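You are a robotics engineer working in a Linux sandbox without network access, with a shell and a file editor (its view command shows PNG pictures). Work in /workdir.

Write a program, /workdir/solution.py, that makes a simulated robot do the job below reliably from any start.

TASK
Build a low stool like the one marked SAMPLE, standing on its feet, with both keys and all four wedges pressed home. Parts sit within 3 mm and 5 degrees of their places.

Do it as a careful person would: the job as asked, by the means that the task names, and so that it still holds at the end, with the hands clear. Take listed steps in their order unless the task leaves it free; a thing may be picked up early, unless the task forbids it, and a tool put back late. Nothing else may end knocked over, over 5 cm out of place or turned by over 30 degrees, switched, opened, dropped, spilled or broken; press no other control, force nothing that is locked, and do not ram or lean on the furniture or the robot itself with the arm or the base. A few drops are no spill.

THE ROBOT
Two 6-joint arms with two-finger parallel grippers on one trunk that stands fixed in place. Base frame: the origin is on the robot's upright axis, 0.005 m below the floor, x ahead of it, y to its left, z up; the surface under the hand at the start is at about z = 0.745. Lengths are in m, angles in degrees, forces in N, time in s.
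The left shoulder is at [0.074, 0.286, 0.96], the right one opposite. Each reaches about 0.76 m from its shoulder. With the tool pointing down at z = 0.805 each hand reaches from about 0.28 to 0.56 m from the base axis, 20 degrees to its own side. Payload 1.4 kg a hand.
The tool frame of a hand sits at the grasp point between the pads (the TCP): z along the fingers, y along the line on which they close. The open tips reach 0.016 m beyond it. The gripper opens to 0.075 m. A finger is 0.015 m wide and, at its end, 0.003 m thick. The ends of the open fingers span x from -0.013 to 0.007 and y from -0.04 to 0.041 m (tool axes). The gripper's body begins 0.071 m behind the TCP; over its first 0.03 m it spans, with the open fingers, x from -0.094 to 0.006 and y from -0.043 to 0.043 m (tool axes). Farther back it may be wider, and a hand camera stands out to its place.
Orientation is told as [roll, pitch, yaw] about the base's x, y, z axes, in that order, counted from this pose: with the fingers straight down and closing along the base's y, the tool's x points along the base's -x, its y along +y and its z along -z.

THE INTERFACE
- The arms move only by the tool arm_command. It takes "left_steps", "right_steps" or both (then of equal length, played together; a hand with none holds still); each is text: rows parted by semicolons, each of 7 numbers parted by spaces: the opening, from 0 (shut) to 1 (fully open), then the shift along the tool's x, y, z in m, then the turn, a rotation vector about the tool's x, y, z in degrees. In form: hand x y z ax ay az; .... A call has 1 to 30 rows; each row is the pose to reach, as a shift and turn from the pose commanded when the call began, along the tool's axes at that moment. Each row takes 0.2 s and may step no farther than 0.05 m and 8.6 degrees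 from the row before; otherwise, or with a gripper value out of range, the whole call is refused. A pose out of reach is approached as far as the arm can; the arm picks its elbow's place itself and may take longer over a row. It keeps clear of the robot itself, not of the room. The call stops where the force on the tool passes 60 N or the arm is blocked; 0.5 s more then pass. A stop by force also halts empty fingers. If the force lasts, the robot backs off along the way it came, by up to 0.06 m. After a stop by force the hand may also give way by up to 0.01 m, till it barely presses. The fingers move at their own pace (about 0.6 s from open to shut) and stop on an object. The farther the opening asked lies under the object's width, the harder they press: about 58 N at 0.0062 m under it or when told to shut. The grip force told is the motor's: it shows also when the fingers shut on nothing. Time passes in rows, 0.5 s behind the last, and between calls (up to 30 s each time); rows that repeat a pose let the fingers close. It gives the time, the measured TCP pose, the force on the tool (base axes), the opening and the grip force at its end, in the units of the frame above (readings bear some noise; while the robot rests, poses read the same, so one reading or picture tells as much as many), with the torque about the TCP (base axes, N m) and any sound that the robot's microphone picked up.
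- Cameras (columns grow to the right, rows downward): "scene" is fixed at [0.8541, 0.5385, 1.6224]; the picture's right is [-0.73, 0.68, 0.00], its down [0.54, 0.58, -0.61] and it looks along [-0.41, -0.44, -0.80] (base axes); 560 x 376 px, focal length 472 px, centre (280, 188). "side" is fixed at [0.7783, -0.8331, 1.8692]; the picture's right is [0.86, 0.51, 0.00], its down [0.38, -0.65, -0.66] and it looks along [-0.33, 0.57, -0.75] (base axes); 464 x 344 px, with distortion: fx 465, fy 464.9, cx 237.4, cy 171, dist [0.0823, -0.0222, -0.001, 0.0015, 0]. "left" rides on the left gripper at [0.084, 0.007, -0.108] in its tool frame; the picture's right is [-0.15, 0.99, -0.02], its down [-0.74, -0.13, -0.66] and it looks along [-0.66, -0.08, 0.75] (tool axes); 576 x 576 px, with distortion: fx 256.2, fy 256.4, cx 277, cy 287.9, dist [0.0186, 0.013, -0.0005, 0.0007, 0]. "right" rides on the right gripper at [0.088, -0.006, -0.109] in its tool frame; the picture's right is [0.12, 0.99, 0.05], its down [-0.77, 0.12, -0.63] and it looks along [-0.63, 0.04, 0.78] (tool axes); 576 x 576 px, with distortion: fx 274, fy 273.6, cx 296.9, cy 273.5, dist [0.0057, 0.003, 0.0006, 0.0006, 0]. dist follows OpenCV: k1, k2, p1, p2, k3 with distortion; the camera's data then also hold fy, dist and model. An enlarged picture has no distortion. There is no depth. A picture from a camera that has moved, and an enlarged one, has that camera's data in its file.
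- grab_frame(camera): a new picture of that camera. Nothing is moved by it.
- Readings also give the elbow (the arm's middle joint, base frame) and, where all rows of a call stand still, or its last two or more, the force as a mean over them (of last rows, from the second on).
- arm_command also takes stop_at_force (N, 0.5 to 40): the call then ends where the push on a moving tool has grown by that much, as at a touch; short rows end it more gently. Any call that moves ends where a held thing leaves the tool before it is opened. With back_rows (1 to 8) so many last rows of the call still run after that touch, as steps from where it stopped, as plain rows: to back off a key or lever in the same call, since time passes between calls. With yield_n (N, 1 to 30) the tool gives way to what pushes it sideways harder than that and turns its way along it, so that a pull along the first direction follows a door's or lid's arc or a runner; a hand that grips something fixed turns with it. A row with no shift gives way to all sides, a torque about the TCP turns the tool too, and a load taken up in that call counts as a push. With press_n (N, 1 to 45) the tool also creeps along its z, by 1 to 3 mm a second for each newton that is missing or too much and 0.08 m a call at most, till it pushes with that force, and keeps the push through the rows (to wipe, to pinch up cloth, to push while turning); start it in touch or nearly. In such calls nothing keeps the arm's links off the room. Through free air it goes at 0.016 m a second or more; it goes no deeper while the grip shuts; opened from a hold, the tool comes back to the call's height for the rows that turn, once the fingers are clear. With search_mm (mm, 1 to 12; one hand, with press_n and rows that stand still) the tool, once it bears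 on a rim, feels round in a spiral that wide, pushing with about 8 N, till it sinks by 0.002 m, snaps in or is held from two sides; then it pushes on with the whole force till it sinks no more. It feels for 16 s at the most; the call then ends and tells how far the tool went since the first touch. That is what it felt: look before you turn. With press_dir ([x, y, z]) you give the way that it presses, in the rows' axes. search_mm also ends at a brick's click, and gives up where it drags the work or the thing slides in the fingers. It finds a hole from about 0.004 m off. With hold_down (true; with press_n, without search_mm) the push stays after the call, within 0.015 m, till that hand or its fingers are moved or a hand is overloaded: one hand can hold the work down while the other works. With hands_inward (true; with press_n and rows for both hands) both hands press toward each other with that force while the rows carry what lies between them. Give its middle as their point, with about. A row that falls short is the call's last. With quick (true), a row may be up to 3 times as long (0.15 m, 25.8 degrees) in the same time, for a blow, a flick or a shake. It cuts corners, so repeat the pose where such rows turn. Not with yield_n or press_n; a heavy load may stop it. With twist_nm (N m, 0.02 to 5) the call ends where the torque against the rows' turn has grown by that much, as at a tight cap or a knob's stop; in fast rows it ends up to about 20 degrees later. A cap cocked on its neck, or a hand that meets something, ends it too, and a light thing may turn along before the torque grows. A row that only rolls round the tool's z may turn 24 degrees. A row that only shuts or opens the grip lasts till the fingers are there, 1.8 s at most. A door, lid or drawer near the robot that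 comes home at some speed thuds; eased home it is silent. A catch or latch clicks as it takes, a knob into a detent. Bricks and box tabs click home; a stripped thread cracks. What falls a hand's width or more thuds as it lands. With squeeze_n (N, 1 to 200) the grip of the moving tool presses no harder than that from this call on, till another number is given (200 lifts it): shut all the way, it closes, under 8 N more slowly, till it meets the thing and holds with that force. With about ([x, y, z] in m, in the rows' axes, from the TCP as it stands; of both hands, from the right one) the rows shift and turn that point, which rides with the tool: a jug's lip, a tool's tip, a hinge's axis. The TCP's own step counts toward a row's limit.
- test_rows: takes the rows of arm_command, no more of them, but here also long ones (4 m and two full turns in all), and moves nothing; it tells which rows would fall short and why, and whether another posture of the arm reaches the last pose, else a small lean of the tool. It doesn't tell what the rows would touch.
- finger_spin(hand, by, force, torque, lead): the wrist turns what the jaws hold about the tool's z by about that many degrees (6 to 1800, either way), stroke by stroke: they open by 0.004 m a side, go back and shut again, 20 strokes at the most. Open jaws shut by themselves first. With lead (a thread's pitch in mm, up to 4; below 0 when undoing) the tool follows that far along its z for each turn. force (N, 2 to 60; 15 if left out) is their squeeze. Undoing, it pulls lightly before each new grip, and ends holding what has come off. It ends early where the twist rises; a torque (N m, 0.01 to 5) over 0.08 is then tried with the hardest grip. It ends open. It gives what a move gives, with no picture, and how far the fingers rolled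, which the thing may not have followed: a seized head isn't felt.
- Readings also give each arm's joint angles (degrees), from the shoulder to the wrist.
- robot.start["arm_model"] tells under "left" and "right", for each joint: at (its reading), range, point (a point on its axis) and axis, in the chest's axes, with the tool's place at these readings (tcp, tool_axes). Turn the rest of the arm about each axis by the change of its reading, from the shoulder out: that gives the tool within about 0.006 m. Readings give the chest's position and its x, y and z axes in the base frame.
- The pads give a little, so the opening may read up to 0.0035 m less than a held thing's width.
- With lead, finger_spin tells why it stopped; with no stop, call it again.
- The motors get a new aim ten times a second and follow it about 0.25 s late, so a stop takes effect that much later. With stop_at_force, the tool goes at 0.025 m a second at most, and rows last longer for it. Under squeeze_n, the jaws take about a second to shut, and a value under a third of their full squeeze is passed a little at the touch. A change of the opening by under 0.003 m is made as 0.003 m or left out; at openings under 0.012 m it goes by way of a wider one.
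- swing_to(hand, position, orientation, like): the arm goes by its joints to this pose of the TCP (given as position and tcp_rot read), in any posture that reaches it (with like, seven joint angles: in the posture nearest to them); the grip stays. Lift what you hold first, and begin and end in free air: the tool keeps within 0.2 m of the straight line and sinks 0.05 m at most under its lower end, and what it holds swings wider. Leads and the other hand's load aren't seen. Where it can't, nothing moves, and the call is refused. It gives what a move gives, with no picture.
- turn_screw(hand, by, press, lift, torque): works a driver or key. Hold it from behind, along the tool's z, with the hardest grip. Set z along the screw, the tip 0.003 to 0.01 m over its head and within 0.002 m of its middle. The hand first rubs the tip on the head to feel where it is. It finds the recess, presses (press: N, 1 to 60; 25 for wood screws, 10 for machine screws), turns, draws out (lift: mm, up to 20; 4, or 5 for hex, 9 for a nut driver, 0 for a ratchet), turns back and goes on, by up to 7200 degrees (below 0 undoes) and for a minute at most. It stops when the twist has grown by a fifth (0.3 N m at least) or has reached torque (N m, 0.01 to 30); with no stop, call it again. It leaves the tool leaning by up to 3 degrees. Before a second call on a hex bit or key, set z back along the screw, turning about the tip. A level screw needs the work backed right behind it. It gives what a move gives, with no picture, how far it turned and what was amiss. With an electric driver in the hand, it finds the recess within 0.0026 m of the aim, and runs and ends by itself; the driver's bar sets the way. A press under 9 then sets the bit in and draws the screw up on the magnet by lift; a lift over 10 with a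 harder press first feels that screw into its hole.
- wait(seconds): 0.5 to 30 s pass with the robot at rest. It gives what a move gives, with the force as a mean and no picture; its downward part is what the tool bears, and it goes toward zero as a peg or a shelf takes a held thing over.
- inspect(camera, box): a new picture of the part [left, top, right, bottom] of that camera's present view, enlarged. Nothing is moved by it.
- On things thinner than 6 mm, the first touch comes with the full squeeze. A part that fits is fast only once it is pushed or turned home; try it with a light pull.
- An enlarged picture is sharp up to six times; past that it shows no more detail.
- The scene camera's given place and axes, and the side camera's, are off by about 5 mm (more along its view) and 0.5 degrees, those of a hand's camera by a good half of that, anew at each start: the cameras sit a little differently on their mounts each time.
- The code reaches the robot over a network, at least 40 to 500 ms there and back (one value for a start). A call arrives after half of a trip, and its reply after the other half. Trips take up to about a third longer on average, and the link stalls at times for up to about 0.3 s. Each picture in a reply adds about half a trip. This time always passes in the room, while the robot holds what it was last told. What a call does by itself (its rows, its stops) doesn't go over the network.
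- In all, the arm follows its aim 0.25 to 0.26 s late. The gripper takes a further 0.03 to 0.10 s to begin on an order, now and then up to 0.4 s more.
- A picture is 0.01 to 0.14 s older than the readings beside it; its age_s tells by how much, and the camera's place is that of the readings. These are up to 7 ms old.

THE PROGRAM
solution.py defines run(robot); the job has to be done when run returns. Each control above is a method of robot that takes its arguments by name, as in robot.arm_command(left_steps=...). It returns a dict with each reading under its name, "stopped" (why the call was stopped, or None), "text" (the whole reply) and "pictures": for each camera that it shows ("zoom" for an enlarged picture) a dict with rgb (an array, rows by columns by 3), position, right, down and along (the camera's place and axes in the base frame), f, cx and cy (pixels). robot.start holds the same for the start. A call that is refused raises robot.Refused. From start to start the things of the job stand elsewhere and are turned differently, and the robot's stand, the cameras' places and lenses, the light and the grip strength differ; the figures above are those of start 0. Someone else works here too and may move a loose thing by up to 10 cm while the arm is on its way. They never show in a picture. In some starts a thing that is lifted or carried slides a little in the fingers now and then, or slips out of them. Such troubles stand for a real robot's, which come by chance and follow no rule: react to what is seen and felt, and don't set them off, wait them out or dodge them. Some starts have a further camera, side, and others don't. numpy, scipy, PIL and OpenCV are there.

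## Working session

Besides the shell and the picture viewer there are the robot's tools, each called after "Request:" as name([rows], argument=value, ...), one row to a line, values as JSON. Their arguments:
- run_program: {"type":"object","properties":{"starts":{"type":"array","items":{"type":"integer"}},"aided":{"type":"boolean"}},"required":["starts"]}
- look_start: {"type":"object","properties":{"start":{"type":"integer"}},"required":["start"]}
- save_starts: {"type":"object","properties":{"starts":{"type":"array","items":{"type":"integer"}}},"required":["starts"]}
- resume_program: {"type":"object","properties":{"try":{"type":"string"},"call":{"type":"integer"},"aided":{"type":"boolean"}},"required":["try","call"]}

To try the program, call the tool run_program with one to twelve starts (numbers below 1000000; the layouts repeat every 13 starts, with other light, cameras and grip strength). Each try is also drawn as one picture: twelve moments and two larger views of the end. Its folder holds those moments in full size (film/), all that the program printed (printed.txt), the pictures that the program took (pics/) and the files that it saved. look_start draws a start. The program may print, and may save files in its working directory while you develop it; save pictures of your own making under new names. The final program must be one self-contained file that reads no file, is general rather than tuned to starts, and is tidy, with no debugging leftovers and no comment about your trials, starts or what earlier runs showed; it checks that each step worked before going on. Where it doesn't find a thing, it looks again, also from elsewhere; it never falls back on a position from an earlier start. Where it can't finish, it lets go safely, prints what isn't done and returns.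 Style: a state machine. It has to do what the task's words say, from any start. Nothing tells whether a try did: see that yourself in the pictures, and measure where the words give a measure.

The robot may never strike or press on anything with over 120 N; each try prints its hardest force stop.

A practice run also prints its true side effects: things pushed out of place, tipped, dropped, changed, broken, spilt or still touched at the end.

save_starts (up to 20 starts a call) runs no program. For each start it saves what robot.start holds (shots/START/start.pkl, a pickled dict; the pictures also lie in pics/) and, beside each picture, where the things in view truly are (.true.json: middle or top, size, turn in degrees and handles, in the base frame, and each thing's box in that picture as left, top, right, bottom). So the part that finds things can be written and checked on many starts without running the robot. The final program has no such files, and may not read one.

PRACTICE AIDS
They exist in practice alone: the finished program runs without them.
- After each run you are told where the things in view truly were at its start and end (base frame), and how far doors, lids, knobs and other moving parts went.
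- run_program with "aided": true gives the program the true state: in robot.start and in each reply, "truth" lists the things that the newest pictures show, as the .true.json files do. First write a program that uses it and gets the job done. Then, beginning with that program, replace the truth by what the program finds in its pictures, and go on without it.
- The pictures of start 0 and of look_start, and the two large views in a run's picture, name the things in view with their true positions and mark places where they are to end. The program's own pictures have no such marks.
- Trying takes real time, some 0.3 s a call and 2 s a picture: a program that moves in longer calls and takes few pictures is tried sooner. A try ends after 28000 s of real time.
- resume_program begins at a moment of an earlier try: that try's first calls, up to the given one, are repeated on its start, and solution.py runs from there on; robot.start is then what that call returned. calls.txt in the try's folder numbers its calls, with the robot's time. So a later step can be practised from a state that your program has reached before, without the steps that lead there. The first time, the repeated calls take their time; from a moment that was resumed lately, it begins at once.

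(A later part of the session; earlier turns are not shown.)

```bash
cd /workdir && cat src/e_arm.py; cat exp/debug.py | head -150
```

```text
# ----------------------------------------------------------------------------
# The arms. The left one is the mirror image of the right one.
# ----------------------------------------------------------------------------

JOINT_LIMITS = np.array([[-148, 173], [-88, 118], [2, 175], [-88, 88], [2, 178], [-118, 118]], float)
JOINT_AXES = (Z, Y, Y, Y, X, Y)
JOINT_PLACES = np.array([(0.06, -0.3, 0.96), (0.02, 0, 0), (0, 0, 0.264), (-0.06, 0, 0.245), (0, 0, 0.074), (0, 0, 0)])
FLANGE = pose((0.044, 0.1663, 0), np.array([[1, 0, 0], [0, 0, 1], [0, -1, 0]], float))
MIRROR = np.diag([1.0, -1.0, 1.0, 1.0])
FULL_OPENING = 0.075
# How far a joint trails its command through friction, and the link its motor through play (degrees).
FRICTION = np.array([0.08, 0.24, 0.08, 0.42, 0.52, 0.55])
BACKLASH = np.array([0.1, 0.06, 0.02, 0.06, 0.11, 0.09])
STIFFNESS = np.array([360.0, 360.0, 370.0, 21.0, 21.0, 21.0])
FLEX = 4000.0  # newtons per metre by which the links bend beyond what the motors read
# The links' masses (frame, kg, centre), and the degrees per newton metre by which their weight bends each joint.
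MASSES = ((1, 1.47, (0, 0, 0.13)), (2, 0.98, (-0.05, 0, 0.12)), (3, 0.47, (-0.05, 0, 0.06)), (4, 0.4, (0, 0.036, 0)),
          (6, 0.75, (-0.044, 0, -0.11)))
SAG = {"left": np.array([0, 0.04, 0.025, 0.63, 1.8, 0]), "right": np.array([0, 0.04, 0.02, 0.45, 0.88, 0])}
MOST_SKEW = 8.6  # degrees by which a shift of the whole workspace can set a joint off
# What is left unexplained of each joint's angle, with an empty and with a full hand (degrees).
WANDER = np.array([[0.11, 0.04, 0.05, 0.09, 0.07, 0.06], [0.11, 0.09, 0.1, 0.18, 0.15, 0.12]])


def joint_frames(hand, q):
    """The frames behind the six joints, then the tool's."""
    frames, T = [], np.eye(4)
    for place, (i, j), angle in zip(JOINT_PLACES, ((0, 1), (2, 0), (2, 0), (2, 0), (1, 2), (2, 0)), np.radians(q)):
        step = pose(place)
        step[i, i] = step[j, j] = math.cos(angle)
        step[j, i], step[i, j] = math.sin(angle), -math.sin(angle)
        T = T @ step
        frames.append(T)
    frames = np.array(frames + [T @ FLANGE])
    return MIRROR @ frames @ MIRROR if hand == "left" else frames


def forward(hand, q):
    return joint_frames(hand, q)[-1]


def joint_axes(hand, frames):
    axes = np.array(JOINT_AXES) * ((-1, 1, -1) if hand == "left" else 1)
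    return np.einsum("nij,nj->ni", frames[:6, :3, :3], axes)


def jacobian(hand, frames, point):
    """Shift of a point on the tool (m) and turn of the tool (rad) per radian of each joint."""
    axes = joint_axes(hand, frames)
    return np.hstack([np.cross(axes, point - frames[:6, :3, 3]), axes]).T


def sag(hand, frames):
    """The angles by which the arm's weight bends its joints beyond what they read."""
    moments = sum(mass * (apply(frames[link], centre) - frames[:6, :3, 3]) * (np.arange(6) <= link)[:, None]
                  for link, mass, centre in MASSES)
    return SAG[hand] * -9.81 * np.cross(joint_axes(hand, frames), moments)[:, 2]


def bounded(angles):
    return angles / np.maximum(np.abs(angles).max(-1, keepdims=True) / MOST_SKEW, 1)


def inverse(hand, T):
    """The elbow-up joint angles for a tool pose or a stack of them, whatever the limits; NaN beyond the arm's length."""
    if hand == "left":
        T = MIRROR @ T @ MIRROR
    x_axis, z_axis = T[..., :3, 0], T[..., :3, 2]
    wx, wy, wz = np.moveaxis(T[..., :3, 3] - 0.044 * x_axis - 0.1663 * z_axis - JOINT_PLACES[0], -1, 0)
    swing = np.arctan2(wy, wx)
    c, s = np.cos(swing), np.sin(swing)
    (xo, xs), (zo, zs) = ((c * v[..., 0] + s * v[..., 1], c * v[..., 1] - s * v[..., 0]) for v in (x_axis, z_axis))
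    side = np.arccos(np.clip(zs, -1, 1))
    pitch = np.arctan2(zo, z_axis[..., 2]) % (2 * math.pi)
    c, s = np.cos(pitch), np.sin(pitch)
    roll = np.arctan2(xs * np.sin(side) - (s * xo + c * x_axis[..., 2]) * zs, c * xo - s * x_axis[..., 2])
    out, up = np.hypot(wx, wy) - 0.02 - 0.074 * s, wz - 0.074 * c
    upper, fore = 0.264, math.hypot(0.06, 0.245)
    cosine = (out * out + up * up - upper * upper - fore * fore) / (2 * upper * fore)
    bend = np.arccos(np.where(np.abs(cosine) > 1, np.nan, cosine))
    shoulder = np.arctan2(out, up) - np.arctan2(fore * np.sin(bend), upper + fore * cosine)
    elbow = bend + math.atan2(0.06, 0.245)
    return np.degrees(np.stack([swing, shoulder, elbow, pitch - shoulder - elbow, side, roll], -1))


def leeway(q):
    """Degrees to the nearest joint limit, the stretched elbow and a folded wrist counting as limits."""
    limits = np.minimum(q - JOINT_LIMITS[:, 0], JOINT_LIMITS[:, 1] - q).min(-1)
    result = np.minimum(limits, np.minimum((q[..., 2] - 28) / 2, 68 - np.abs(q[..., 4] - 90)))
    return np.where(np.isnan(result), -99.0, result)


def tool_pose(p, yaw=0.0, tilt=0.0, roll=0.0):
    """Fingers down, turned by yaw, then leaning forward by tilt and sideways by roll."""
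    return pose(p, rot(Z, yaw) @ rot(Y, -tilt) @ rot(X, roll) @ DOWN)


class Arm:
    """One arm: where it truly is, learnt from its camera, and commands that allow for its friction."""

    def __init__(self, robot, scene, hand):
        self.scene, self.hand, self.side = scene, hand, 1 if hand == "left" else -1
        self.shoulder = JOINT_PLACES[0] * (1, -self.side, 1)
        self.errors = scene.reserve(np.radians([0.5, 0.35, 0.4, 2.5, 1.7, 2.5]))
        self.wander = scene.reserve(np.radians(WANDER[0]))
        self.skew = scene.reserve(scene.spread((2, 2, 1.5), (0.15, 0.35, 0.15)))
        scene.values[[self.skew[4], self.errors[1]]] = np.radians([-0.9, 0.35])
        # The joints may be off by degrees, yet in mid-reach the fingertips are off by millimetres only.
        usual = tool_pose((0.42, 0.3 * self.side, 0.85))
        scene.tie(self.skew[:3], self.errors, -jacobian(hand, joint_frames(hand, inverse(hand, usual)), usual[:3, 3])[:3])
        self.tool = scene.add(Node(hand + " tool", None, np.eye(4)))
        self.tool.slot = np.r_[self.errors, self.wander, self.skew]
        self.mount = inv(self.read_pose(robot.start)) @ camera_pose(robot.start["pictures"][hand])
        self.camera = scene.add(Node(hand, self.tool, self.mount), 3.0, 0.35)
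        self.palm = scene.add(Node(hand + " palm", self.tool, np.eye(4), palm_shape(self.mount), "robot"))
        self.fingers = [scene.add(Node(hand + " finger", self.tool, np.eye(4), finger_shape(side), "robot"))
                        for side in (1, -1)]
        self.links = [scene.add(Node(hand + " link", None, np.eye(4), shape, "robot")) for shape in link_shapes()]
        self.q = np.delete(np.array(robot.start[hand + "_joint angles"], float), 2)
        self.lean, self.lead = np.zeros(6), np.zeros(6)
        self.aim = self.q.copy()
        self.grip, self.width, self.force = 1.0, FULL_OPENING, np.zeros(3)
        self.load, self.gripped, self.fumbles = None, 0.0, 0
        self.source = self.way_out = None
        self.sense(robot.start)

    def read_pose(self, reply):
        turn = Rotation.from_euler("xyz", reply[self.hand + "_tcp_rot"], degrees=True).as_matrix()
        return pose(reply[self.hand + "_position"], turn @ DOWN)

    def sense(self, reply):
        self.width = reply[self.hand + "_width"]
        self.force = np.array(reply.get(self.hand + "_mean force", reply[self.hand + "_ft_force"]), float)
        q = inverse(self.hand, self.read_pose(reply))
        listed = np.delete(np.array(reply[self.hand + "_joint angles"], float), 2)
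        self.locate(q if np.abs(q - listed).max() < 0.5 else listed)

    def sense_picture(self, data):
        """A hand's picture carries a newer reading of that hand."""
        q = inverse(self.hand, camera_pose(data) @ inv(self.mount))
        if np.abs(q - self.q).max() < 3:
            self.locate(q)

    def locate(self, q):
        """Pose the arm's nodes from read joint angles; what has moved is known less well."""
        scene = self.scene
        keep = np.exp(-np.abs(q - self.q) / 3.0 - 0.02)
        scene.values = scene.values.copy()
        scene.values[self.wander] *= keep
        scene.cov[self.wander, :] *= keep[:, None]
        scene.cov[:, self.wander] *= keep
        scene.cov[self.wander, self.wander] += (1 - keep ** 2) * np.radians(WANDER[int(self.load is not None)]) ** 2
        self.q = q
        frames = joint_frames(self.hand, self.joints())
        T = self.tool.T = frames[-1]
        local = np.kron(np.eye(2), T[:3, :3].T) @ jacobian(self.hand, frames, T[:3, 3])
        nudged = self.skewing(joint_frames(self.hand, q), 1e-5 * np.eye(7, 6))
        self.tool.basis = np.hstack([local, local, local @ np.radians(nudged[:6] - nudged[6]).T / 1e-5])
        for link, frame in zip(self.links, frames[1:4]):
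            link.T = frame
        gap = self.width if self.load is None else self.gripped
        for finger, side in zip(self.fingers, (1, -1)):
            finger.T = pose((0, side * gap / 2, 0))

    def skewing(self, frames, nudges=0.0):
        """The angles by which the joints are off through the shift and turn of the whole workspace."""
        point, twist = frames[-1, :3, 3], np.eye(6)
        twist[:3, 3:] = np.cross(np.eye(3), point - self.shoulder).T
        effect = np.linalg.lstsq(jacobian(self.hand, frames, point), twist, rcond=None)[0]
        return bounded(np.degrees((self.scene.values[self.skew] + nudges) @ effect.T))

    def error(self, q):
        """True joint angles less read ones, at some read ones."""
        values, frames = self.scene.values, joint_frames(self.hand, q)
        steady = np.degrees(values[self.errors] + values[self.wander]) - BACKLASH * self.lean
        return steady + sag(self.hand, frames) + self.skewing(frames)

    def joints(self):
        return self.q + self.error(self.q)

    def reading(self, true):
        """What the motors would read at some true joint angles."""
        q = true
        for _ in range(12):
            miss = true - q - self.error(q)
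            q = q + 0.85 * miss
            if np.abs(miss).max() < 0.01:
                break
        return q

    def leeway(self, T):
        """Roughly how many degrees the motors stay within their limits at a tool pose or a stack of them."""
        shift, turn = 0.1 * self.scene.values[self.skew].reshape(2, 3)
        true = inverse(self.hand, T)
        nudged = inverse(self.hand, pose(self.shoulder + shift, turned(turn)) @ pose(-self.shoulder) @ T)
        read = true - bounded(10 * (nudged - true)) - np.degrees(self.scene.values[self.errors])
        return np.fmin(leeway(read), (true[..., 2] - 22) / 2)

    def strain(self, T):
        """A cost for tool poses that grows toward the arm's limits and is infinite close to them."""
        room = self.leeway(T)
        return np.where(room > 2.5, 30 / np.maximum(room + 1, 1) ** 1.5, np.inf)

    def trim(self, gain=1.0):
        """At rest in free air: correct the reckoned command by the reading."""
        self.aim = self.aim + gain * (self.q + FRICTION * self.lean - self.aim)

    def yielding(self, force, point):
        """The angles by which the command must lead the joints for a point of the tool to push with a force."""
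        return np.degrees(jacobian(self.hand, joint_frames(self.hand, self.joints()), point)[:3].T @ force / STIFFNESS)

    def hand_bodies(self, tools, opening):
        """The hand's solids at a stack of tool poses, each with the extra room that it should get."""
        for finger, side in zip(self.fingers, (1, -1)):
            yield Solid(finger.shape, 1.0, tools @ pose((0, side * opening / 2, 0))), 0.0
        yield Solid(self.palm.shape, 1.0, tools), 0.003

    def bodies(self, path, opening, carried=()):
        """The same for the whole arm and its load along a path of joint angles."""
        frames = np.array([joint_frames(self.hand, q) for q in path])
        yield from self.hand_bodies(frames[:, -1], opening)
        for shape, size, T in carried:
            yield Solid(shape, size, frames[:, -1] @ T), 0.0
        for index, link in enumerate(self.links):
            yield Solid(link.shape, 1.0, frames[:, index + 1]), 0.008

    def solids(self, q, opening):
        return [Solid(shape, size, T[0]) for (shape, size, T), _ in self.bodies([q], opening)]

    def rows(self, path, leads=()):
        """Rows that take the true joints along a path, the command leading them by some angles."""
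        last, at = self.aim, self.joints()
        rows = []
        for q, self.lead in itertools.zip_longest(path, leads, fillvalue=np.zeros(6)):
            self.lean = np.clip(self.lean + (q - at) / (0.25 * FRICTION), -1, 1)
            at = q
            aim = self.reading(q) + FRICTION * self.lean + self.lead
            aim = np.clip(aim, JOINT_LIMITS[:, 0] + 0.3, JOINT_LIMITS[:, 1] - 0.3)
            rows += [(step, self.lean) for step in self._steps(last, aim)]
            last = aim
        return rows

    def _steps(self, start, goal):
        """Joint angles from start to goal, close enough together for a row each."""
        for count in itertools.count(int(np.abs(goal - start).max() / 9.0) + 1):
            steps = np.linspace(start, goal, count + 1)
            tools = [forward(self.hand, q) for q in steps]
            if all(distance(A, B) < 0.045 and angle_between(A, B) < 7.8 for A, B in zip(tools, tools[1:])):
                return steps[1:]

    def text(self, rows):
        origin = inv(forward(self.hand, self.aim))
        steps = [origin @ forward(self.hand, aim) for aim, _ in rows]
        return "; ".join(" ".join("%.6f" % v for v in (self.grip, *T[:3, 3], *np.degrees(rotvec(T)))) for T in steps)


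import pickle,time,copy
np.set_printoptions(precision=1,suppress=True,linewidth=190)
KIND={'stool foot':'foot','stool end':'end','stool stretcher':'stretcher','seat board':'board','tusk key':'key','tenon wedge':'wedge'}
import builtins
_log=[]
def print(*a,**k):
    if not _log: _log.append(open('log.txt','w',buffering=1))
    builtins.print(*a,**k,file=_log[0])
    if LOUD or (a and isinstance(a[0],str) and a[0].startswith(('!!','Not done','Done'))): builtins.print(*a,**k)
LOUD=False
class Spy:
    def __init__(s,robot): s._r=robot; s.start=robot.start; s.Refused=robot.Refused; s.truth=robot.start.get('truth'); s.n=0; s.t=0
    def __getattr__(s,k):
        if k.startswith('__'): raise AttributeError(k)
        def f(**kw):
            r=getattr(s._r,k)(**kw); s.n+=1
            if r.get('truth'): s.truth=r['truth']
            if 'left_position' in r:
                with open('readings.txt','a') as f: f.write('%d %s rows %s '%(s.n,k,[(h[0],kw[h+'_steps'].count(';')+1) for h in HANDS if h+'_steps' in kw])+' '.join('%s p%s F%s w%.1f g%.0f'%(h[0],np.array(r[h+'_position'])*1000,np.array(r.get(h+'_mean force',r[h+'_ft_force'])),r[h+'_width']*1000,r[h+'_grasp_force']) for h in HANDS if h+'_steps' in kw)+'\n')
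            if 'heard' in r['text'] and 'heard' not in r: print('KEYS',list(r))
            for l in r['text'].split('\n'):
                if not l.startswith(('time','left_','right_','chest','left joints','right joints','truth')) and 'left_position' in r and l.strip(): print('   >> [%d]'%s.n,l[:200])
            return r
        return f
class Debug:
    n=0; t0=time.time()
    def __gt__(s,o): return False
    def looked(s,hands,views,report,subjects):
        sc=hands.scene; robot=hands.rig.robot; out=[]
        for n in subjects:
            t='%s %.2f/%d'%(n.kind,*report.get(n,(0,0)))
            if robot.truth and n.shape:
                c=apply(n.world(),n.shape.middle*sc.scale); ts=[x for x in robot.truth if KIND.get(x['name'])==n.kind]
                if ts:
                    x=min(ts,key=lambda x:np.linalg.norm(x['centre']-c)); t+=' e%s z%s t%s'%((c-x['centre'])*1000,np.round(1000*(x['foot_top_z'][0]-s.z0),1),x.get('tilt'))
            out.append(t)
        print('  look %d [%d] %s'%(s.n,robot.n,''.join(v.camera.kind[:2].replace('le','L').replace('ri','R').replace('sc','c').replace('si','s') for v in views)),' | '.join(out),s.inno,'  low:',rep({n:v for n,v in report.items() if v[0]<0.55 and v[1]>5 and n not in subjects}))
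        show([np.pad(o,((0,576-o.shape[0]),(0,576-o.shape[1]),(0,0))) for o in (overlay(sc,v,1)[:576,:576] for v in views)],'look%03d.jpg'%s.n,min(3,len(views))); s.n+=1
    def moved(s,rig,node,a,b,after):
        sa,w=a[node]; sb=b.get(node,(0,0))[0]
        if sb>sa+0.04+1.5/w:
            D=inv(after[0][rig.scene.nodes.index(node)])@node.T
            print('   MOVED',node.kind,'in',node.parent.kind,'%.2f->%.2f/%d'%(sa,sb,w),D[:3,3]*1000,np.degrees(rotvec(D)))
    def plan(s,part,p):
        print(' PLAN',part.kind,p.arm.hand,'at',apply(p.grasp,PAD)*1000,'close','xyz'[np.abs(p.grasp[:3,1]).argmax()],'tilt',round(math.degrees(math.asin(np.clip(-p.grasp[2,0],-1,1)))),'to',p.way[-1][:3,3]*1000,round(yaw_of(p.way[-1])))
    def setback(s,job,e):
        import traceback
        print('!! [%d]'%job.rig.robot.n,str(e)[:90],[f.name for f in traceback.extract_tb(e.__traceback__)][1:4],[a.load.kind for a in job.rig.arms.values() if a.load])
    def final(s,job):
        for sl in job.slots: print('   final',sl.kind,job.offset(sl.part,job.home(sl))*1000,np.degrees(rotvec(inv(job.home(sl))@sl.part.world())),sl.pushes,sl.snapped)
    def state(s,job,state):
        robot=job.rig.robot
        print('STATE',state.__name__,'call',robot.n,'real %.0f cpu %.0f'%(time.time()-s.t0,time.process_time()),'scale %.3f floor %.1f'%(job.scene.scale,job.rig.floor()*1000))
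        if state.__name__ in ('next_step','recover','search'): dump(job,state.__name__,'state_%03d.pkl'%robot.n)
def dump(job,name,path):
    class P(pickle.Pickler):
        def persistent_id(s,o):
            if isinstance(o,Spy): return ('robot',)
            for k,v in SHAPES.items():
                if o is v: return ('shape',k)
            if isinstance(o,type) and globals().get(o.__name__) is o and o.__module__==Job.__module__: return ('class',o.__name__)
        def reducer_override(s,o):
            if type(o).__module__==Job.__module__ and not isinstance(o,type):
                if isinstance(o,tuple): return type(o),tuple(o)
                return object.__new__,(type(o),),o.__dict__
            return NotImplemented
    r=job.rig.robot
    start={k:v for k,v in r.start.items()}
    with open(path,'wb') as f: P(f).dump((job,name,r.n,Debug.n if 0 else DEBUG.n,DEBUG.z0,start))
def load(path,robot):
    class U(pickle.Unpickler):
        def persistent_load(s,p): return robot if p[0]=='robot' else SHAPES[p[1]] if p[0]=='shape' else globals()[p[1]]
    job,name,robot.n,DEBUG.n,DEBUG.z0,robot.start=U(open(path,'rb')).load()
    return job,getattr(job,name)
DEBUG=Debug()
_fit=Rig.fit
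def fit(self,views,*a,**k):
    sc=self.scene; v0=sc.values.copy(); P=sc.cov.copy(); cams={n:self.cameras[n].world() for n in HANDS}
    r=_fit(self,views,*a,**k); DEBUG.inno=''
    for n,arm in self.arms.items():
        if any(v.camera is arm.camera for v in views):
            H=np.zeros((6,len(P))); H[:,arm.tool.slot]=arm.tool.basis
            d=H@(sc.values-v0); DEBUG.inno+=' %s:chi%.0f/%.1fmm'%(n[0],d@np.linalg.solve(H@P@H.T,d),1000*np.linalg.norm(d[:3]))
    return r
Rig.fit=fit
RESUME=None
_run=run
def run(robot):
    robot=Spy(robot); DEBUG.z0=robot.truth[0]['foot_top_z'][0] if robot.truth else 0.74
    if robot.truth and not RESUME: DEBUG.z0=[t for t in robot.truth if t['name']=='seat board'][0]['foot_top_z'][0]; print('true floor',DEBUG.z0,'scale',[t for t in robot.truth if t['name']=='seat board'][0]['size'][0]/.28)
    try:
        if RESUME:
            job,state=load(RESUME,robot); job.run(state)
        else: _run(robot)
    except Exception as e:
        import traceback; print(traceback.format_exc())
        print('!! CRASH [%d]'%robot.n,repr(e),[f.name for f in traceback.extract_tb(e.__traceback__)][2:])
```

```bash
cd /workdir && ls runs | tail -15; grep -n "start_pin\|drive_pin" runs/039_start2/log.txt | head -10
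```

```text
037_start9
038_start10
038_start12
039_start0
039_start1
039_start10
039_start11
039_start12
039_start2
039_start3
039_start4
039_start5
039_start6
039_start7
039_start9
138:STATE start_pin call 261 real 517 cpu 57 scale 0.928 floor 736.6
153:STATE drive_pin call 295 real 582 cpu 66 scale 0.928 floor 737.1
224:Setback in drive_pin: the key doesn't go home
225:!! [409] the key doesn't go home ['drive_pin'] []
229:STATE drive_pin call 416 real 745 cpu 74 scale 0.928 floor 737.1
232:Setback in drive_pin: the key doesn't go home
233:!! [418] the key doesn't go home ['drive_pin'] []
237:STATE drive_pin call 425 real 754 cpu 75 scale 0.928 floor 737.1
240:Setback in drive_pin: the key doesn't go home
241:!! [427] the key doesn't go home ['drive_pin'] []
```

```bash
cd /workdir && sed -n 118,226p runs/039_start2/log.txt | cut -c1-190; ls runs/039_start2 | grep -v "^look\|^state"
```

```text
  look 71 [229] RLLRcs end 0.90/475 e[-1.1  0.1 -0.2] z7.0 t0 | stretcher 0.97/692 e[-1.2  0.5 -0.8] z53.0 t1  l:chi1/0.3mm r:chi0/0.0mm   low: 
  look 72 [233] RL end 0.93/78 e[-1.  -0.1 -0.3] z7.0 t0 | stretcher 0.95/199 e[-1.2  0.5 -0.8] z53.0 t1  l:chi0/0.0mm r:chi1/0.8mm   low: 
   thread 0 [38.5  0.3 -0.8] [-0.2  0.1  0.1] [-3.3 -4.  -1. ] [-0.2  0.2 -3.7]
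STATE close_frame call 233 real 463 cpu 52 scale 0.928 floor 736.5
   closed [array([-5.1,  3.3, -1.8]), array([ 3.1,  2.2, -1.9])] [array([-0. , -1.1, -0.1]), array([-0. ,  1.5,  0.4])]
   closed [array([-2.1,  1.6, -0.2]), array([-2.1, -3.1, -0.7])] [array([-0.1, -1.2, -0.1]), array([0.1, 1.8, 0.6])]
   closed [array([-4.6,  1.8,  0.2]), array([-3.9, -3.1,  0.9])] [array([-0.1, -1. ,  0.1]), array([0.1, 1.4, 0.2])]
  look 73 [238] LR end 0.76/101 e[-1.8 -0.2 -0.8] z6.0 t1 | end 0.87/98 e[-0.9  0.2 -1. ] z6.0 t1  l:chi1/0.7mm r:chi1/0.6mm   low: stretcher:0.25/188
   gaps [ 0.4 -0.3]
  look 74 [246] LRcs end 0.88/239 e[-1.3  0.5 -0.3] z6.0 t0 | stretcher 0.95/260 e[-1.6 -0.1 -0.6] z52.0 t0 | end 0.92/244 e[-0.8  0.2 -0.3] z6.0 t0  l:chi2/0.7mm r:chi1/0.7mm   low: 
   gaps [-0.2 -0.1]
STATE next_step call 246 real 497 cpu 55 scale 0.928 floor 736.5
  look 75 [248] cs     low: 
STATE fetch_part call 248 real 499 cpu 55 scale 0.928 floor 736.5
 PLAN key right at [ 0.  0. 51.] close y tilt 46 to [421.6 163.5 813.6] -80
  look 76 [251] R key 0.90/18 e[-1.6 -0.4 -1. ] z4.0 t0  r:chi2/0.9mm   low: 
  look 77 [253] R key 0.87/10 e[-1.6 -0.4 -0.9] z4.0 t0  r:chi0/0.2mm   low: wedge:0.44/19
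  look 78 [259] RRs key 0.93/121 e[-1.4 -0.2 -0.7] z47.0 t1  r:chi0/0.1mm   low: 
STATE next_step call 259 real 515 cpu 57 scale 0.928 floor 736.6
  look 79 [261] cs     low: 
STATE start_pin call 261 real 517 cpu 57 scale 0.928 floor 736.6
  look 80 [267] RLRcs key 0.82/150 e[-0.7  0.2 -0. ] z101.0 t4 | stretcher 0.87/186 e[-1.6 -0.2 -0.1] z52.0 t0  l:chi2/0.8mm r:chi4/1.6mm   low: 
  look 81 [273] RLRcs key 0.80/96 e[-1.7  0.5 -0.3] z87.0 t6 | stretcher 0.87/259 e[-1.5 -0.3  0. ] z52.0 t0  l:chi0/0.2mm r:chi2/0.7mm   low: 
   lined up -5 [0.2 2.7 4.5] [ 4.8  5.2 -0. ]
   slid [ 0.4 -3.8 -6.7] [1.9 1.7 3.2]
   straight [ 0.2 -2.6 -7.9] [-5.4 -5.5  2.9]
   MOVED stretcher in stool 0.56->0.86/217 [0.2 0.5 1. ] [-0.2  0.7  0.1]
  look 82 [282] RLcs stretcher 0.86/225 e[-1.7 -0.3 -0.9] z51.0 t1 | key 0.74/49 e[-1.3 -0.   1.1] z82.0 t4  l:chi1/0.2mm r:chi2/1.3mm   low: 
   seen [ 0.3 -0.1 -4.9] [-6.7 -5.8 -2.9]
      sink left 1.8 force [-4.8 -4.2 -2.6] side [0.3 0.2]
      sink left 0.1 force [ 1.6  1.4 -1.5] side [-0.1 -0.6]
  look 83 [293] RLRcs key 0.93/150 e[-1.3 -0.   0.6] z79.0 t5  l:chi0/0.3mm r:chi4/1.2mm   low: stretcher:0.54/207
   pin [-0.3 -0.3 22.8] [-0.2 -1.8 -1.2]
STATE next_step call 293 real 580 cpu 65 scale 0.928 floor 737.1
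  look 84 [295] cs     low: 
STATE drive_pin call 295 real 582 cpu 66 scale 0.928 floor 737.1
 PLAN key left at [ 0.   4.6 66.1] close x tilt 8 to [418.6 168.4 793.1] -79
  look 85 [298] L key 0.86/14 e[-1.3  0.   0.7] z79.0 t5  l:chi1/0.5mm   low: 
   proud 22.8
      sink left 22.1 force [ 1.8 -0.5  5. ] side [-0.3  1. ]
      sink left 17.3 force [-2.8  0.9  5.8] side [-0.3  0.6]
      sink left 11.8 force [-0.2  0.2  6.3] side [-0.4  0.8]
      sink left 4.1 force [ 1.7 -0.4  6.3] side [-0.7  0.2]
      sink left 1.6 force [ 1.2 -0.6  8. ] side [-0.5  0.2]
      sink left 1.0 force [-0.9 -0.1 10.3] side [-0.2  0.8]
  look 86 [313] LLRcs key 0.96/63 e[-1.5  0.3 -0.4] z57.0 t4  l:chi2/0.7mm r:chi2/0.4mm   low: 
   pin [ 0.2 -0.   0.9] [-0.8 -1.9 -1.2] error 1.3
   proud 0.9
      sink left 2.7 force [-0.3  0.4  1.8] side [-0.8 -0.5]
      sink left 1.2 force [-1.1  0.3  3.3] side [-1.4 -0.1]
      sink left 1.7 force [-1.1  0.3  5.2] side [-1.1  0.2]
      sink left 1.6 force [-2.8  1.1  7.7] side [-1.6 -0.5]
      sink left 2.9 force [ 0.1 -0.6 13.8] side [-1.8  0.5]
  look 87 [328] LLRcs key 0.94/66 e[-1.6 -0.5 -0.4] z57.0 t4  l:chi0/0.2mm r:chi0/0.1mm   low: 
   pin [0.2 0.1 1. ] [-0.6 -1.6 -1.2] error 2.1
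   proud 1.0
      sink left 2.1 force [-0.   0.1  1.8] side [ 0.5 -0.3]
      sink left 1.9 force [-0.4  0.3  2. ] side [ 0.2 -0.9]
      sink left 1.6 force [-2.4  0.6  0.2] side [ 0.8 -0.4]
      sink left 0.4 force [ 4.1 -1.9  0.2] side [-0.6  0.2]
  look 88 [341] LLRcs key 0.94/66 e[-1.6 -0.5 -0.5] z57.0 t4  l:chi0/0.1mm r:chi0/0.1mm   low: 
   pin [0.2 0.3 0.9] [-0.5 -1.6 -1.3] error 0.5
   proud 0.9
      sink left 2.6 force [-0.9  0.   1.9] side [0.1 0.5]
      sink left 2.9 force [ 3.  -0.7  7.9] side [-0.6  0.3]
      sink left 3.3 force [-0.5  1.3 12.8] side [-0.8 -0.1]
      sink left 3.9 force [-0.9  0.8 17.4] side [-1.1  1. ]
      sink left 3.9 force [-1.6  1.1 21.8] side [-1.6  1.1]
      sink left 3.5 force [-0.1  1.8 28.2] side [-3.3  1.7]
  look 89 [356] LLRcs key 0.94/66 e[-1.6 -0.3  0.5] z57.0 t5  l:chi0/0.1mm r:chi0/0.1mm   low: 
   pin [0.5 0.4 1. ] [-0.3 -2.2 -1.3] error 1.9
   proud 1.0
      sink left 1.0 force [-0.3 -0.2  1.6] side [ 0.1 -0.4]
      sink left 1.0 force [ 1.6 -0.6  4.5] side [-0.2 -0.5]
      sink left 1.6 force [ 1.5 -0.4  9.5] side [0.2 0.3]
      sink left 1.3 force [-3.4  0.7 10.6] side [0.2 0.9]
      sink left 1.8 force [-3.2  1.8 14.2] side [-0.3  0. ]
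      sink left 3.0 force [ 1.7  0.1 20.3] side [-0.3  0.6]
      sink left 2.6 force [-0.   1.4 25.3] side [-1.5  1. ]
      sink left 1.3 force [-0.1  0.8 28.3] side [-2.8  1.3]
      sink left -1.2 force [-0.2  1.6 27.8] side [-3.3  1.3]
  look 90 [374] LLRcs key 0.96/67 e[-1.6 -0.5  0.4] z57.0 t5  l:chi3/0.9mm r:chi0/0.1mm   low: 
   pin [0.8 0.5 1. ] [-0.3 -2.7 -1. ] error -1.3
   proud 1.0
      sink left 4.2 force [-1.8  0.6  3. ] side [-0.3 -0.1]
      sink left 4.9 force [1.2 0.4 9.2] side [-0.6  0.1]
      sink left 5.6 force [-0.3  0.4 14.7] side [-0.8  0.2]
      sink left 6.5 force [-2.   1.3 21.9] side [-0.7  0.4]
      sink left 4.9 force [-1.4  0.7 26.9] side [-2.7  1.2]
      sink left 2.6 force [ 1.4  0.7 30.9] side [-4.   2.1]
      sink left 3.2 force [ 0.8  1.9 36.7] side [-3.9  2.2]
  look 91 [390] LLRcs key 0.95/66 e[-1.5  0.4  0.4] z57.0 t6  l:chi2/1.0mm r:chi0/0.1mm   low: 
   pin [1.3 0.6 1. ] [-0.2 -3.6 -0.8] error -0.2
   proud 1.0
      sink left 3.1 force [-0.4  0.5  1.5] side [-0.2 -0. ]
      sink left 2.9 force [-0.5  0.2  4.2] side [-0.3 -0.7]
      sink left 3.9 force [ 1.6 -0.5  9.7] side [-0.1  0.4]
      sink left 4.4 force [-2.6  1.1 15.8] side [0.2 1.3]
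      sink left 5.4 force [ 1.   0.  23.4] side [-0.7  0.7]
      sink left 4.3 force [ 0.5  0.6 28.1] side [-2.5  1.8]
      sink left 1.3 force [-0.3  1.  29.5] side [-3.4  1.5]
      sink left 1.6 force [-2.6  2.  33.3] side [-3.7  1.6]
      sink left 2.0 force [-3.5  2.4 37.5] side [-3.9  2.1]
      sink left 2.4 force [-4.   3.1 41.5] side [-3.7  1.8]
  look 92 [409] LLRcs key 0.97/66 e[-1.4  0.   0.4] z57.0 t6  l:chi2/1.0mm r:chi0/0.1mm   low: 
   pin [1.7 0.6 1.1] [-0.2 -4.2 -0.6] error 0.1
Setback in drive_pin: the key doesn't go home
!! [409] the key doesn't go home ['drive_pin'] []
STATE recover call 409 real 737 cpu 74 scale 0.928 floor 737.1
calls.txt
film
film.png
log.txt
pics
printed.txt
readings.txt
solution.py
```

```bash
cd /workdir && for s in 0 1 3 5 6 7 9 10 11 12; do echo "== $s"; awk '/STATE close_frame/{on=1} /PLAN board/{if(on)exit} on' runs/039_start$s/log.txt | grep "PLAN key\|   pin \|gaps\|seen\|!!" | cut -c1-110 | head -24; grep "final key" runs/039_start$s/log.txt | tail -2; done
```

```text
== 0
   gaps [ 0.8 -0.6]
   gaps [-0.2 -0. ]
 PLAN key right at [ 0.   0.  54.4] close y tilt 16 to [366.6  21.3 829.3] -90
   seen [ 0.1  0.4 -6.4] [2.1 1.6 0.6]
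   pin [-1.3 -0.1 14. ] [0.6 0.8 0.7]
 PLAN key left at [ 0.   4.6 70. ] close x tilt 8 to [368.1  25.  804.6] -90
   pin [-0.3  0.2  0.1] [0.1 0.3 0.7] error -0.3
   pin [-0.   0.1 -1.3] [ 0.3 -0.   0.3] error 1.4
 PLAN key right at [ 0.   0.  54.3] close y tilt 0 to [ 367.  -198.6  829.4] -90
   seen [ 1.6  0.2 -3.9] [-3.1 -1.6 -3.4]
   pin [ 2.   0.3 28.8] [ 1.2 -1.9 -0.4]
 PLAN key right at [ 0.   4.6 69.9] close x tilt 8 to [ 367.1 -202.6  804.5] -90
   pin [ 2.   0.1 27.1] [ 1.4 -2.9 -0.3] error 1.8
   pin [ 2.1  0.1 25. ] [ 0.8 -3.2 -0.2] error 2.7
   pin [0.6 0.1 1.1] [ 0.4 -0.7  0.1] error 2.4
   pin [0.4 0.1 1.1] [ 0.3 -0.5 -0.1] error 0.4
   pin [ 0.3  0.1 -2.9] [-0.4 -0.3  0. ] error 1.0
   final key [ 3.   0.4 -5.8] [-0.2  2.1  0.4] 2 False
   final key [ 0.1 -0.3 -3.4] [-0.6 -0.2  0.5] 5 False
== 1
   gaps [ 0.5 -0.3]
   gaps [0.8 0.2]
 PLAN key right at [ 0.   0.  51.9] close y tilt 16 to [427.8 -44.5 819.2] -90
   seen [-0.6  0.1 -9.4] [-2.7 -0.9 -1.4]
   pin [-1.   0.6 13.5] [ 1.1 -0.3  0.3]
 PLAN key right at [-4.6  0.  67.1] close y tilt 8 to [426.8 -39.1 795.5] -90
   pin [-0.8  0.7 -2. ] [1.9 0.4 0.3] error 2.4
 PLAN key right at [ 0.   0.  51.9] close y tilt 0 to [ 425.6 -253.   817.4] -90
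   seen [-0.8 -0.1 -6.5] [ 2.2 -0.1  0.3]
   pin [0.2 0.1 7.4] [ 1.   0.6 -1.5]
 PLAN key right at [ 0.   0.  66.4] close y tilt 0 to [ 429.6 -257.3  795.5] -89
   pin [0.3 0.1 0. ] [ 0.5 -0.2 -1.3] error 0.9
   pin [ 0.5  0.1 -0.3] [ 0.3 -0.5 -1. ] error 0.4
   final key [-1.5 -0.5 -2.2] [0.  0.9 0.8] 1 False
   final key [-0.3 -0.  -0.8] [ 0.3 -0.4  0.2] 2 False
== 3
   gaps [ 3.9 -3.8]
   gaps [0.1 0.1]
 PLAN key right at [ 0.   0.  52.5] close y tilt 24 to [351.4 107.6 814.9] -90
   seen [-0.7  0.2 -3.3] [3.9 4.5 3.3]
   pin [-1.1  0.2 23.6] [ 0.5  1.2 -0. ]
 PLAN key left at [ 0.   4.6 67.8] close x tilt 8 to [351.3 111.5 790.9] -90
   pin [-0.6  0.  21.5] [ 0.8  0.7 -0.1] error 2.6
   pin [-0.8  0.2 20.4] [-0.8  2.  -0. ] error 1.9
   pin [-0.7 -0.2  2.7] [0.  1.  0.1] error 2.5
   pin [-0.2 -0.1 -1.9] [0.1 0.3 0.1] error 2.6
 PLAN key right at [ 0.   0.  52.5] close y tilt 0 to [ 352.2 -104.7  815.2] -90
   seen [-0.2  0.3 -6.6] [3.4 2.6 2.9]
   pin [-0.3  0.3 25.2] [ 0.6  0.5 -0.1]
 PLAN key right at [ 0.   4.6 67.8] close x tilt 8 to [ 352.1 -108.8  791.2] -90
   pin [0.2 0.3 0.4] [ 1.  -0.3 -0.2] error 1.6
   pin [0.3 0.1 0.5] [ 0.9 -0.3 -0.1] error 0.2
   pin [-0.   0.  -2.5] [0.6 0.  0. ] error 2.2
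   final key [-0.7 -0.5 -2.6] [-0.1  0.8  0.4] 4 False
   final key [ 0.2  0.  -2.7] [ 0.5 -0.2  0. ] 3 False
== 5
   gaps [ 1.1 -0.3]
   gaps [-0.  -0.1]
 PLAN key right at [ 0.   0.  51.8] close y tilt 8 to [381.4  16.1 815.8] -90
   seen [-0.8 -0.  -8.6] [-4. -4. -2.]
   pin [-0.9  0.1 16.4] [-0.2  0.1 -0. ]
 PLAN key left at [ 0.   4.6 67. ] close x tilt 8 to [381.4  24.  792.6] -90
   pin [-0.1  0.1 -2.2] [-0.2 -0.1 -0.2] error 1.3
   gaps [-0.2  0.6]
   gaps [-0.  -0.1]
 PLAN key right at [ 0.   0.  51.8] close y tilt 0 to [ 382.6 -188.7  815.8] -89
   seen [ 0.4  0.5 -3.9] [-2.2  0.2 -2.7]
   pin [ 1.8  0.2 24.9] [ 0.6 -1.  -1.5]
 PLAN key right at [ 2.8  4.6 67. ] close x tilt 8 to [ 386.8 -197.1  793.1] -88
   pin [0.8 0.4 0.9] [ 0.8 -0.5 -1. ] error 0.6
   pin [ 0.2  0.4 -1. ] [-0.4 -0.  -0.4] error 0.3
   final key [-2.4 -0.1 -1.8] [-0.2  0.3 -0.3] 1 False
   final key [-1.7  0.4 -1. ] [-0.3 -0.2  0.6] 2 False
== 6
   gaps [ 1.2 -0.4]
   gaps [-0.1  0.2]
 PLAN key right at [ 0.   0.  53.1] close y tilt 16 to [387.6 -29.4 820.6] -100
   seen [-3.5  0.7  1.5] [-1.2 -1.   0.1]
   seen [-1.2 -1.4  0.9] [-3.  -2.6 -1.1]
   seen [-0.6  0.1 -3.1] [-4.2 -4.2 -3.5]
   pin [-1.2 -0.7 25.4] [-0.3 -0.6 -0. ]
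 PLAN key right at [-3.6  0.  69.1] close y tilt 16 to [387.5 -22.8 797.2] -100
   pin [-1.3 -0.2 26.2] [-0.2 -0.   0. ] error 1.5
   pin [-0.6 -0.1 24.6] [-0.8 -2.   0.1] error 1.1
   pin [-0.1 -0.2 24.5] [-1.  -2.3  0.1] error 1.9
   pin [ 0.7 -0.6  0.2] [-0.1 -1.1  0.2] error 1.6
   pin [ 0.1 -0.4  0.2] [ 0.1 -0.1  0. ] error -0.1
   pin [ 0.  -0.3 -2.4] [-0.3  0.  -0.1] error 0.9
 PLAN key right at [ 0.   0.  53.1] close y tilt 0 to [ 350.5 -240.1  820.6] -100
   seen [-0.9  0.3 -5.5] [-2.9 -2.3  4.1]
   pin [ 0.6  0.4 24.3] [ 1.2 -1.2 -0.1]
 PLAN key right at [ 0.   0.  67.8] close y tilt 0 to [ 349.4 -242.7  796.4] -100
   pin [ 1.3  0.3 23.6] [ 0.1 -2.2 -0.2] error 2.7
   pin [ 1.8  0.1 21.9] [-0.8 -3.  -0.1] error 3.9
   pin [ 2.   0.1 17.5] [-0.1 -3.  -0.2] error 3.7
   pin [1.8 0.2 0.1] [ 1.1 -2.  -0. ] error 4.5
   pin [1.2 0.4 0.1] [ 1.3 -1.4  0. ] error 1.7
   pin [ 1.8  1.3 -3.2] [ 1.9 -1.2  0.2] error 2.2
   final key [-0.2  0.4 -2.4] [-0.   0.4  0.3] 6 False
   final key [ 0.6  0.5 -4.5] [ 1.1 -0.5 -0. ] 6 False
== 7
   gaps [ 0.7 -0.1]
   gaps [0.4 0.4]
 PLAN key right at [ 0.   0.  54.6] close y tilt 24 to [419.1  15.5 829.3] -70
   seen [ 0.1  0.  -8.6] [3.8 2.2 2.9]
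   pin [-1.4  0.2 17.8] [ 0.5  0.5 -0. ]
 PLAN key left at [ 0.   3.6 70.7] close x tilt 16 to [418.5  20.1 804.5] -71
   pin [-0.3  0.3  3.1] [ 0.2 -0.2 -0. ] error 1.7
   pin [-0.3  0.3  3.1] [ 0.2 -0.2  0.1] error 1.7
   pin [-0.1  0.2  3.1] [ 0.1 -0.3  0.1] error 1.0
   pin [0.1 0.2 3. ] [ 0.1 -0.9  0.1] error 0.7
   pin [0.6 0.1 3. ] [-0.  -1.8  0.2] error -3.9
   pin [1.  0.  2.9] [-0.  -2.4  0.2] error -2.9
   pin [ 1.3 -0.1  2.9] [-0.1 -2.9  0.4] error -2.1
!! [446] the key doesn't go home ['drive_pin'] []
 PLAN key left at [ 0.   3.6 70.7] close x tilt 16 to [419.7  21.2 804.4] -71
!! [455] the key doesn't go home ['drive_pin'] []
 PLAN key left at [ 0.   3.6 70.7] close x tilt 16 to [419.7  21.2 804.4] -71
!! [464] the key doesn't go home ['drive_pin'] []
 PLAN key left at [ 0.   3.6 70.7] close x tilt 16 to [419.7  21.1 804.3] -71
!! [473] the key doesn't go home ['drive_pin'] []
 PLAN key left at [ 0.   3.6 70.7] close x tilt 16 to [419.7  21.2 804.3] -71
!! [482] the key doesn't go home ['drive_pin'] []
 PLAN key left at [ 0.   3.6 70.7] close x tilt 16 to [419.7  21.2 804.3] -71
!! [491] the key doesn't go home ['drive_pin'] []
== 9
   gaps [ 0.6 -0.1]
   gaps [-0.2 -0.1]
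 PLAN key right at [ 0.   0.  51.7] close y tilt 32 to [440.7  61.2 813.6] -90
!! [292] the key isn't where it should be ['start_pin', 'watch'] ['key']
!! [309] the stretcher isn't where it should be ['start_pin', 'carry', 'examine'] ['key']
   seen [ -1.7   0.4 -10.1] [-4.8 -3.1 -2.3]
   pin [-1.3  0.3 14.1] [ 0.3 -0.2  1. ]
 PLAN key left at [ 0.   3.6 67.4] close x tilt 16 to [446.1  58.4 789.2] -91
   pin [-0.6  0.1  0.6] [-0.4  0.7  0.5] error 0.3
   pin [-0.2 -0.  -2.5] [-0.1  0.1  0.3] error 1.2
   gaps [0.2 0.4]
   gaps [-0.1 -0. ]
 PLAN key right at [ 0.   0.  51.7] close y tilt 8 to [ 442.2 -155.   812.6] -91
   seen [ 2.1  0.3 -9. ] [-1.5 -0.2  1.2]
   pin [ 2.2  0.1 22.4] [ 0.3 -1.1 -0.2]
 PLAN key right at [ 0.   4.6 66.9] close x tilt 8 to [ 442.5 -159.8  788.8] -91
   pin [ 0.3  0.1 -1.9] [ 0.4 -0.4 -0.3] error 1.1
   final key [-0.5 -0.1 -2.9] [-0.   0.4  0.2] 2 False
   final key [ 0.2  0.3 -2.2] [ 0.4 -0.4 -0.4] 1 False
== 10
   gaps [ 1.  -0.5]
   gaps [-0.1  0.1]
 PLAN key right at [ 0.   0.  51.6] close y tilt 32 to [406.8 103.8 827.5] -80
   seen [-0.2 -0.9  0.2] [5.2 4.4 3.2]
   seen [-1.1  0.2  1.6] [-3.4 -3.8 -0.9]
   seen [ 0.2 -0.9  0. ] [5.2 4.7 3.1]
   seen [-2.8  2.   1.2] [2.9 2.4 1.1]
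   seen [-2.4 -2.   0.4] [5.4 5.  2.5]
   seen [ 0.1 -0.  -6.5] [4.2 3.6 0.2]
   pin [-0.9  0.1 22.6] [1.2 0.9 1.3]
 PLAN key left at [ 0.   3.6 67.4] close x tilt 16 to [408.7 112.9 803.7] -81
   pin [-0.6  0.7 -0.9] [1.  0.1 1.3] error 0.1
   gaps [0.  1.8]
   gaps [-0.1 -0.2]
 PLAN key right at [ 0.   0.  51.6] close y tilt 8 to [442.4 -96.5 827.6] -81
   seen [ 1.6  0.3 -6.4] [-3.3 -1.5 -2.7]
   pin [ 1.6  0.2 19.1] [ 0.4 -1.  -0.3]
 PLAN key right at [ 0.   0.  66.1] close y tilt 0 to [ 444.2 -100.5  804. ] -81
   pin [1.7 0.2 8.1] [ 0.1 -2.5 -0.1] error 0.9
   pin [2.  0.3 1.5] [ 0.1 -2.4  0.1] error 0.4
   pin [1.9 0.4 0.6] [ 0.5 -1.8  0.6] error -1.4
   pin [1.6 0.5 1.5] [ 0.8 -2.   1. ] error -1.8
   pin [ 1.9  0.1 -2.1] [ 0.2 -2.5  1. ] error -0.4
   final key [-0.4 -0.  -1.1] [0.1 0.2 0.3] 1 False
   final key [ 0.1  0.  -3.4] [ 0.  -0.3  0.2] 5 False
== 11
   gaps [ 1.5 -0.8]
   gaps [-0.1 -0.1]
 PLAN key right at [ 0.   0.  53.1] close y tilt 8 to [414.6 -58.9 825.9] -100
   seen [ 0.3  0.4 -7.4] [-5.1 -4.1 -2.9]
   pin [-0.8  0.3 12.5] [ 0.2 -0.1  1.8]
 PLAN key right at [ 0.   4.6 68.5] close x tilt 8 to [421.8 -52.9 801.6] -102
   pin [-0.3  0.2 -0.6] [0.2 0.3 0.7] error 0.5
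   gaps [0.2 0.7]
   gaps [-0.1  0. ]
 PLAN key right at [ 0.   0.  53.1] close y tilt 0 to [ 378.3 -266.7  826. ] -101
   seen [-0.6 -0.9  0.5] [-2.7 -0.5 -0.8]
   seen [ 1.2 -0.1 -9.3] [ 1.3 -0.4  1.4]
   pin [ 1.6  0.1 22.9] [-0.5 -0.7  1.5]
 PLAN key right at [ 0.   4.6 68.5] close x tilt 8 to [ 374.9 -270.8  801.6] -102
   pin [ 0.  -0.2 -0.7] [-0.1  0.1  0.5] error 1.3
   final key [-0.6  0.1 -1. ] [ 0.2  0.6 -0.3] 1 False
   final key [ 0.5  0.  -1.1] [ 0.  -0.5 -0.2] 1 False
== 12
   gaps [ 1.7 -1.7]
   gaps [-0.2  0. ]
 PLAN key right at [ 0.   0.  53.3] close y tilt 32 to [455.5  64.6 811.6] -90
   seen [-0.8  0.  -2.4] [ 1.3  1.7 -1. ]
   seen [-1.6 -0.1 -3.3] [-2.2 -1.5 -2.5]
   pin [-2.4  0.3 27.8] [-2.3  0.8  2.5]
 PLAN key left at [ 0.   3.6 69.3] close x tilt 16 to [467.3  71.  788.3] -92
   pin [-2.   0.5 27.8] [-4.4  1.6  2.5] error 1.8
   pin [-2.   0.3 28. ] [-4.6  1.8  2.3] error 2.2
   pin [-1.6  0.2 27.5] [-4.9  2.4  2.2] error 1.6
   pin [-1.8  0.  26.4] [-7.1  2.6  1.2] error 0.2
   pin [-1.9 -0.2 25.9] [-7.8  2.6  0.6] error -3.7
   pin [-1.8 -0.3 25.8] [-7.8  2.7  0.3] error -3.0
   pin [-1.8 -0.4 25.3] [-7.3  2.7  0.2] error -2.6
!! [404] the key doesn't go home ['drive_pin'] []
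 PLAN key left at [-2.9  3.6 69.3] close x tilt 16 to [472.   69.5 786.6] -92
!! [412] the key doesn't go home ['drive_pin'] []
 PLAN key left at [-2.9  3.6 69.3] close x tilt 16 to [472.   69.5 786.6] -92
!! [420] the key doesn't go home ['drive_pin'] []
 PLAN key left at [-2.9  3.6 69.3] close x tilt 16 to [472.   69.5 786.6] -92
!! [428] the key doesn't go home ['drive_pin'] []
 PLAN key left at [-2.9  3.6 69.3] close x tilt 16 to [472.   69.5 786.6] -92
!! [436] the key doesn't go home ['drive_pin'] []
 PLAN key left at [-2.9  3.6 69.3] close x tilt 16 to [472.   69.5 786.6] -92
```

```bash
cd /workdir && cat looks.py; python3 looks.py 039_start2 86:1,3,4 92:1,3,4
```

```text
import sys
from PIL import Image
# usage: looks.py run look[:view] ...   -> tiles, 3 per row
d=sys.argv[1]; ims=[]
for k in sys.argv[2:]:
    n,_,v=k.partition(':'); im=Image.open('runs/%s/look%03d.jpg'%(d,int(n)))
    for j in (map(int,v) if v else range(im.width//576)):
        ims.append(im.crop((576*(j%3),576*(j//3),576*(j%3+1),576*(j//3+1))))
M=Image.new('RGB',(576*min(3,len(ims)),576*((len(ims)+2)//3)))
for j,i in enumerate(ims): M.paste(i,(576*(j%3),576*(j//3)))
M.save('m.png')Traceback (most recent call last):
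  File "/workdir/looks.py", line 7, in <module>
    for j in (map(int,v) if v else range(im.width//576)):
              ^^^^^^^^^^^^^^^^^^^^^^^^^^^^^^^^^^^^^^^^^
ValueError: invalid literal for int() with base 10: ','
```

```bash
cd /workdir; python3 looks.py 039_start2 86:134 92:134; cat runs/039_start0/printed.txt | cut -c1-300 | tail -30
```

```text
!! [75] stopped in row 5 (left hand): the held thing left the tool; the commanded pose is now the  ['clear_site', 'move', 'fetch'] ['foot']
!! lost foot [78]
!! found foot moved 1 turned 1 up [  0.   0. 100.] low -0 [88]
Done: the stool is built.
```

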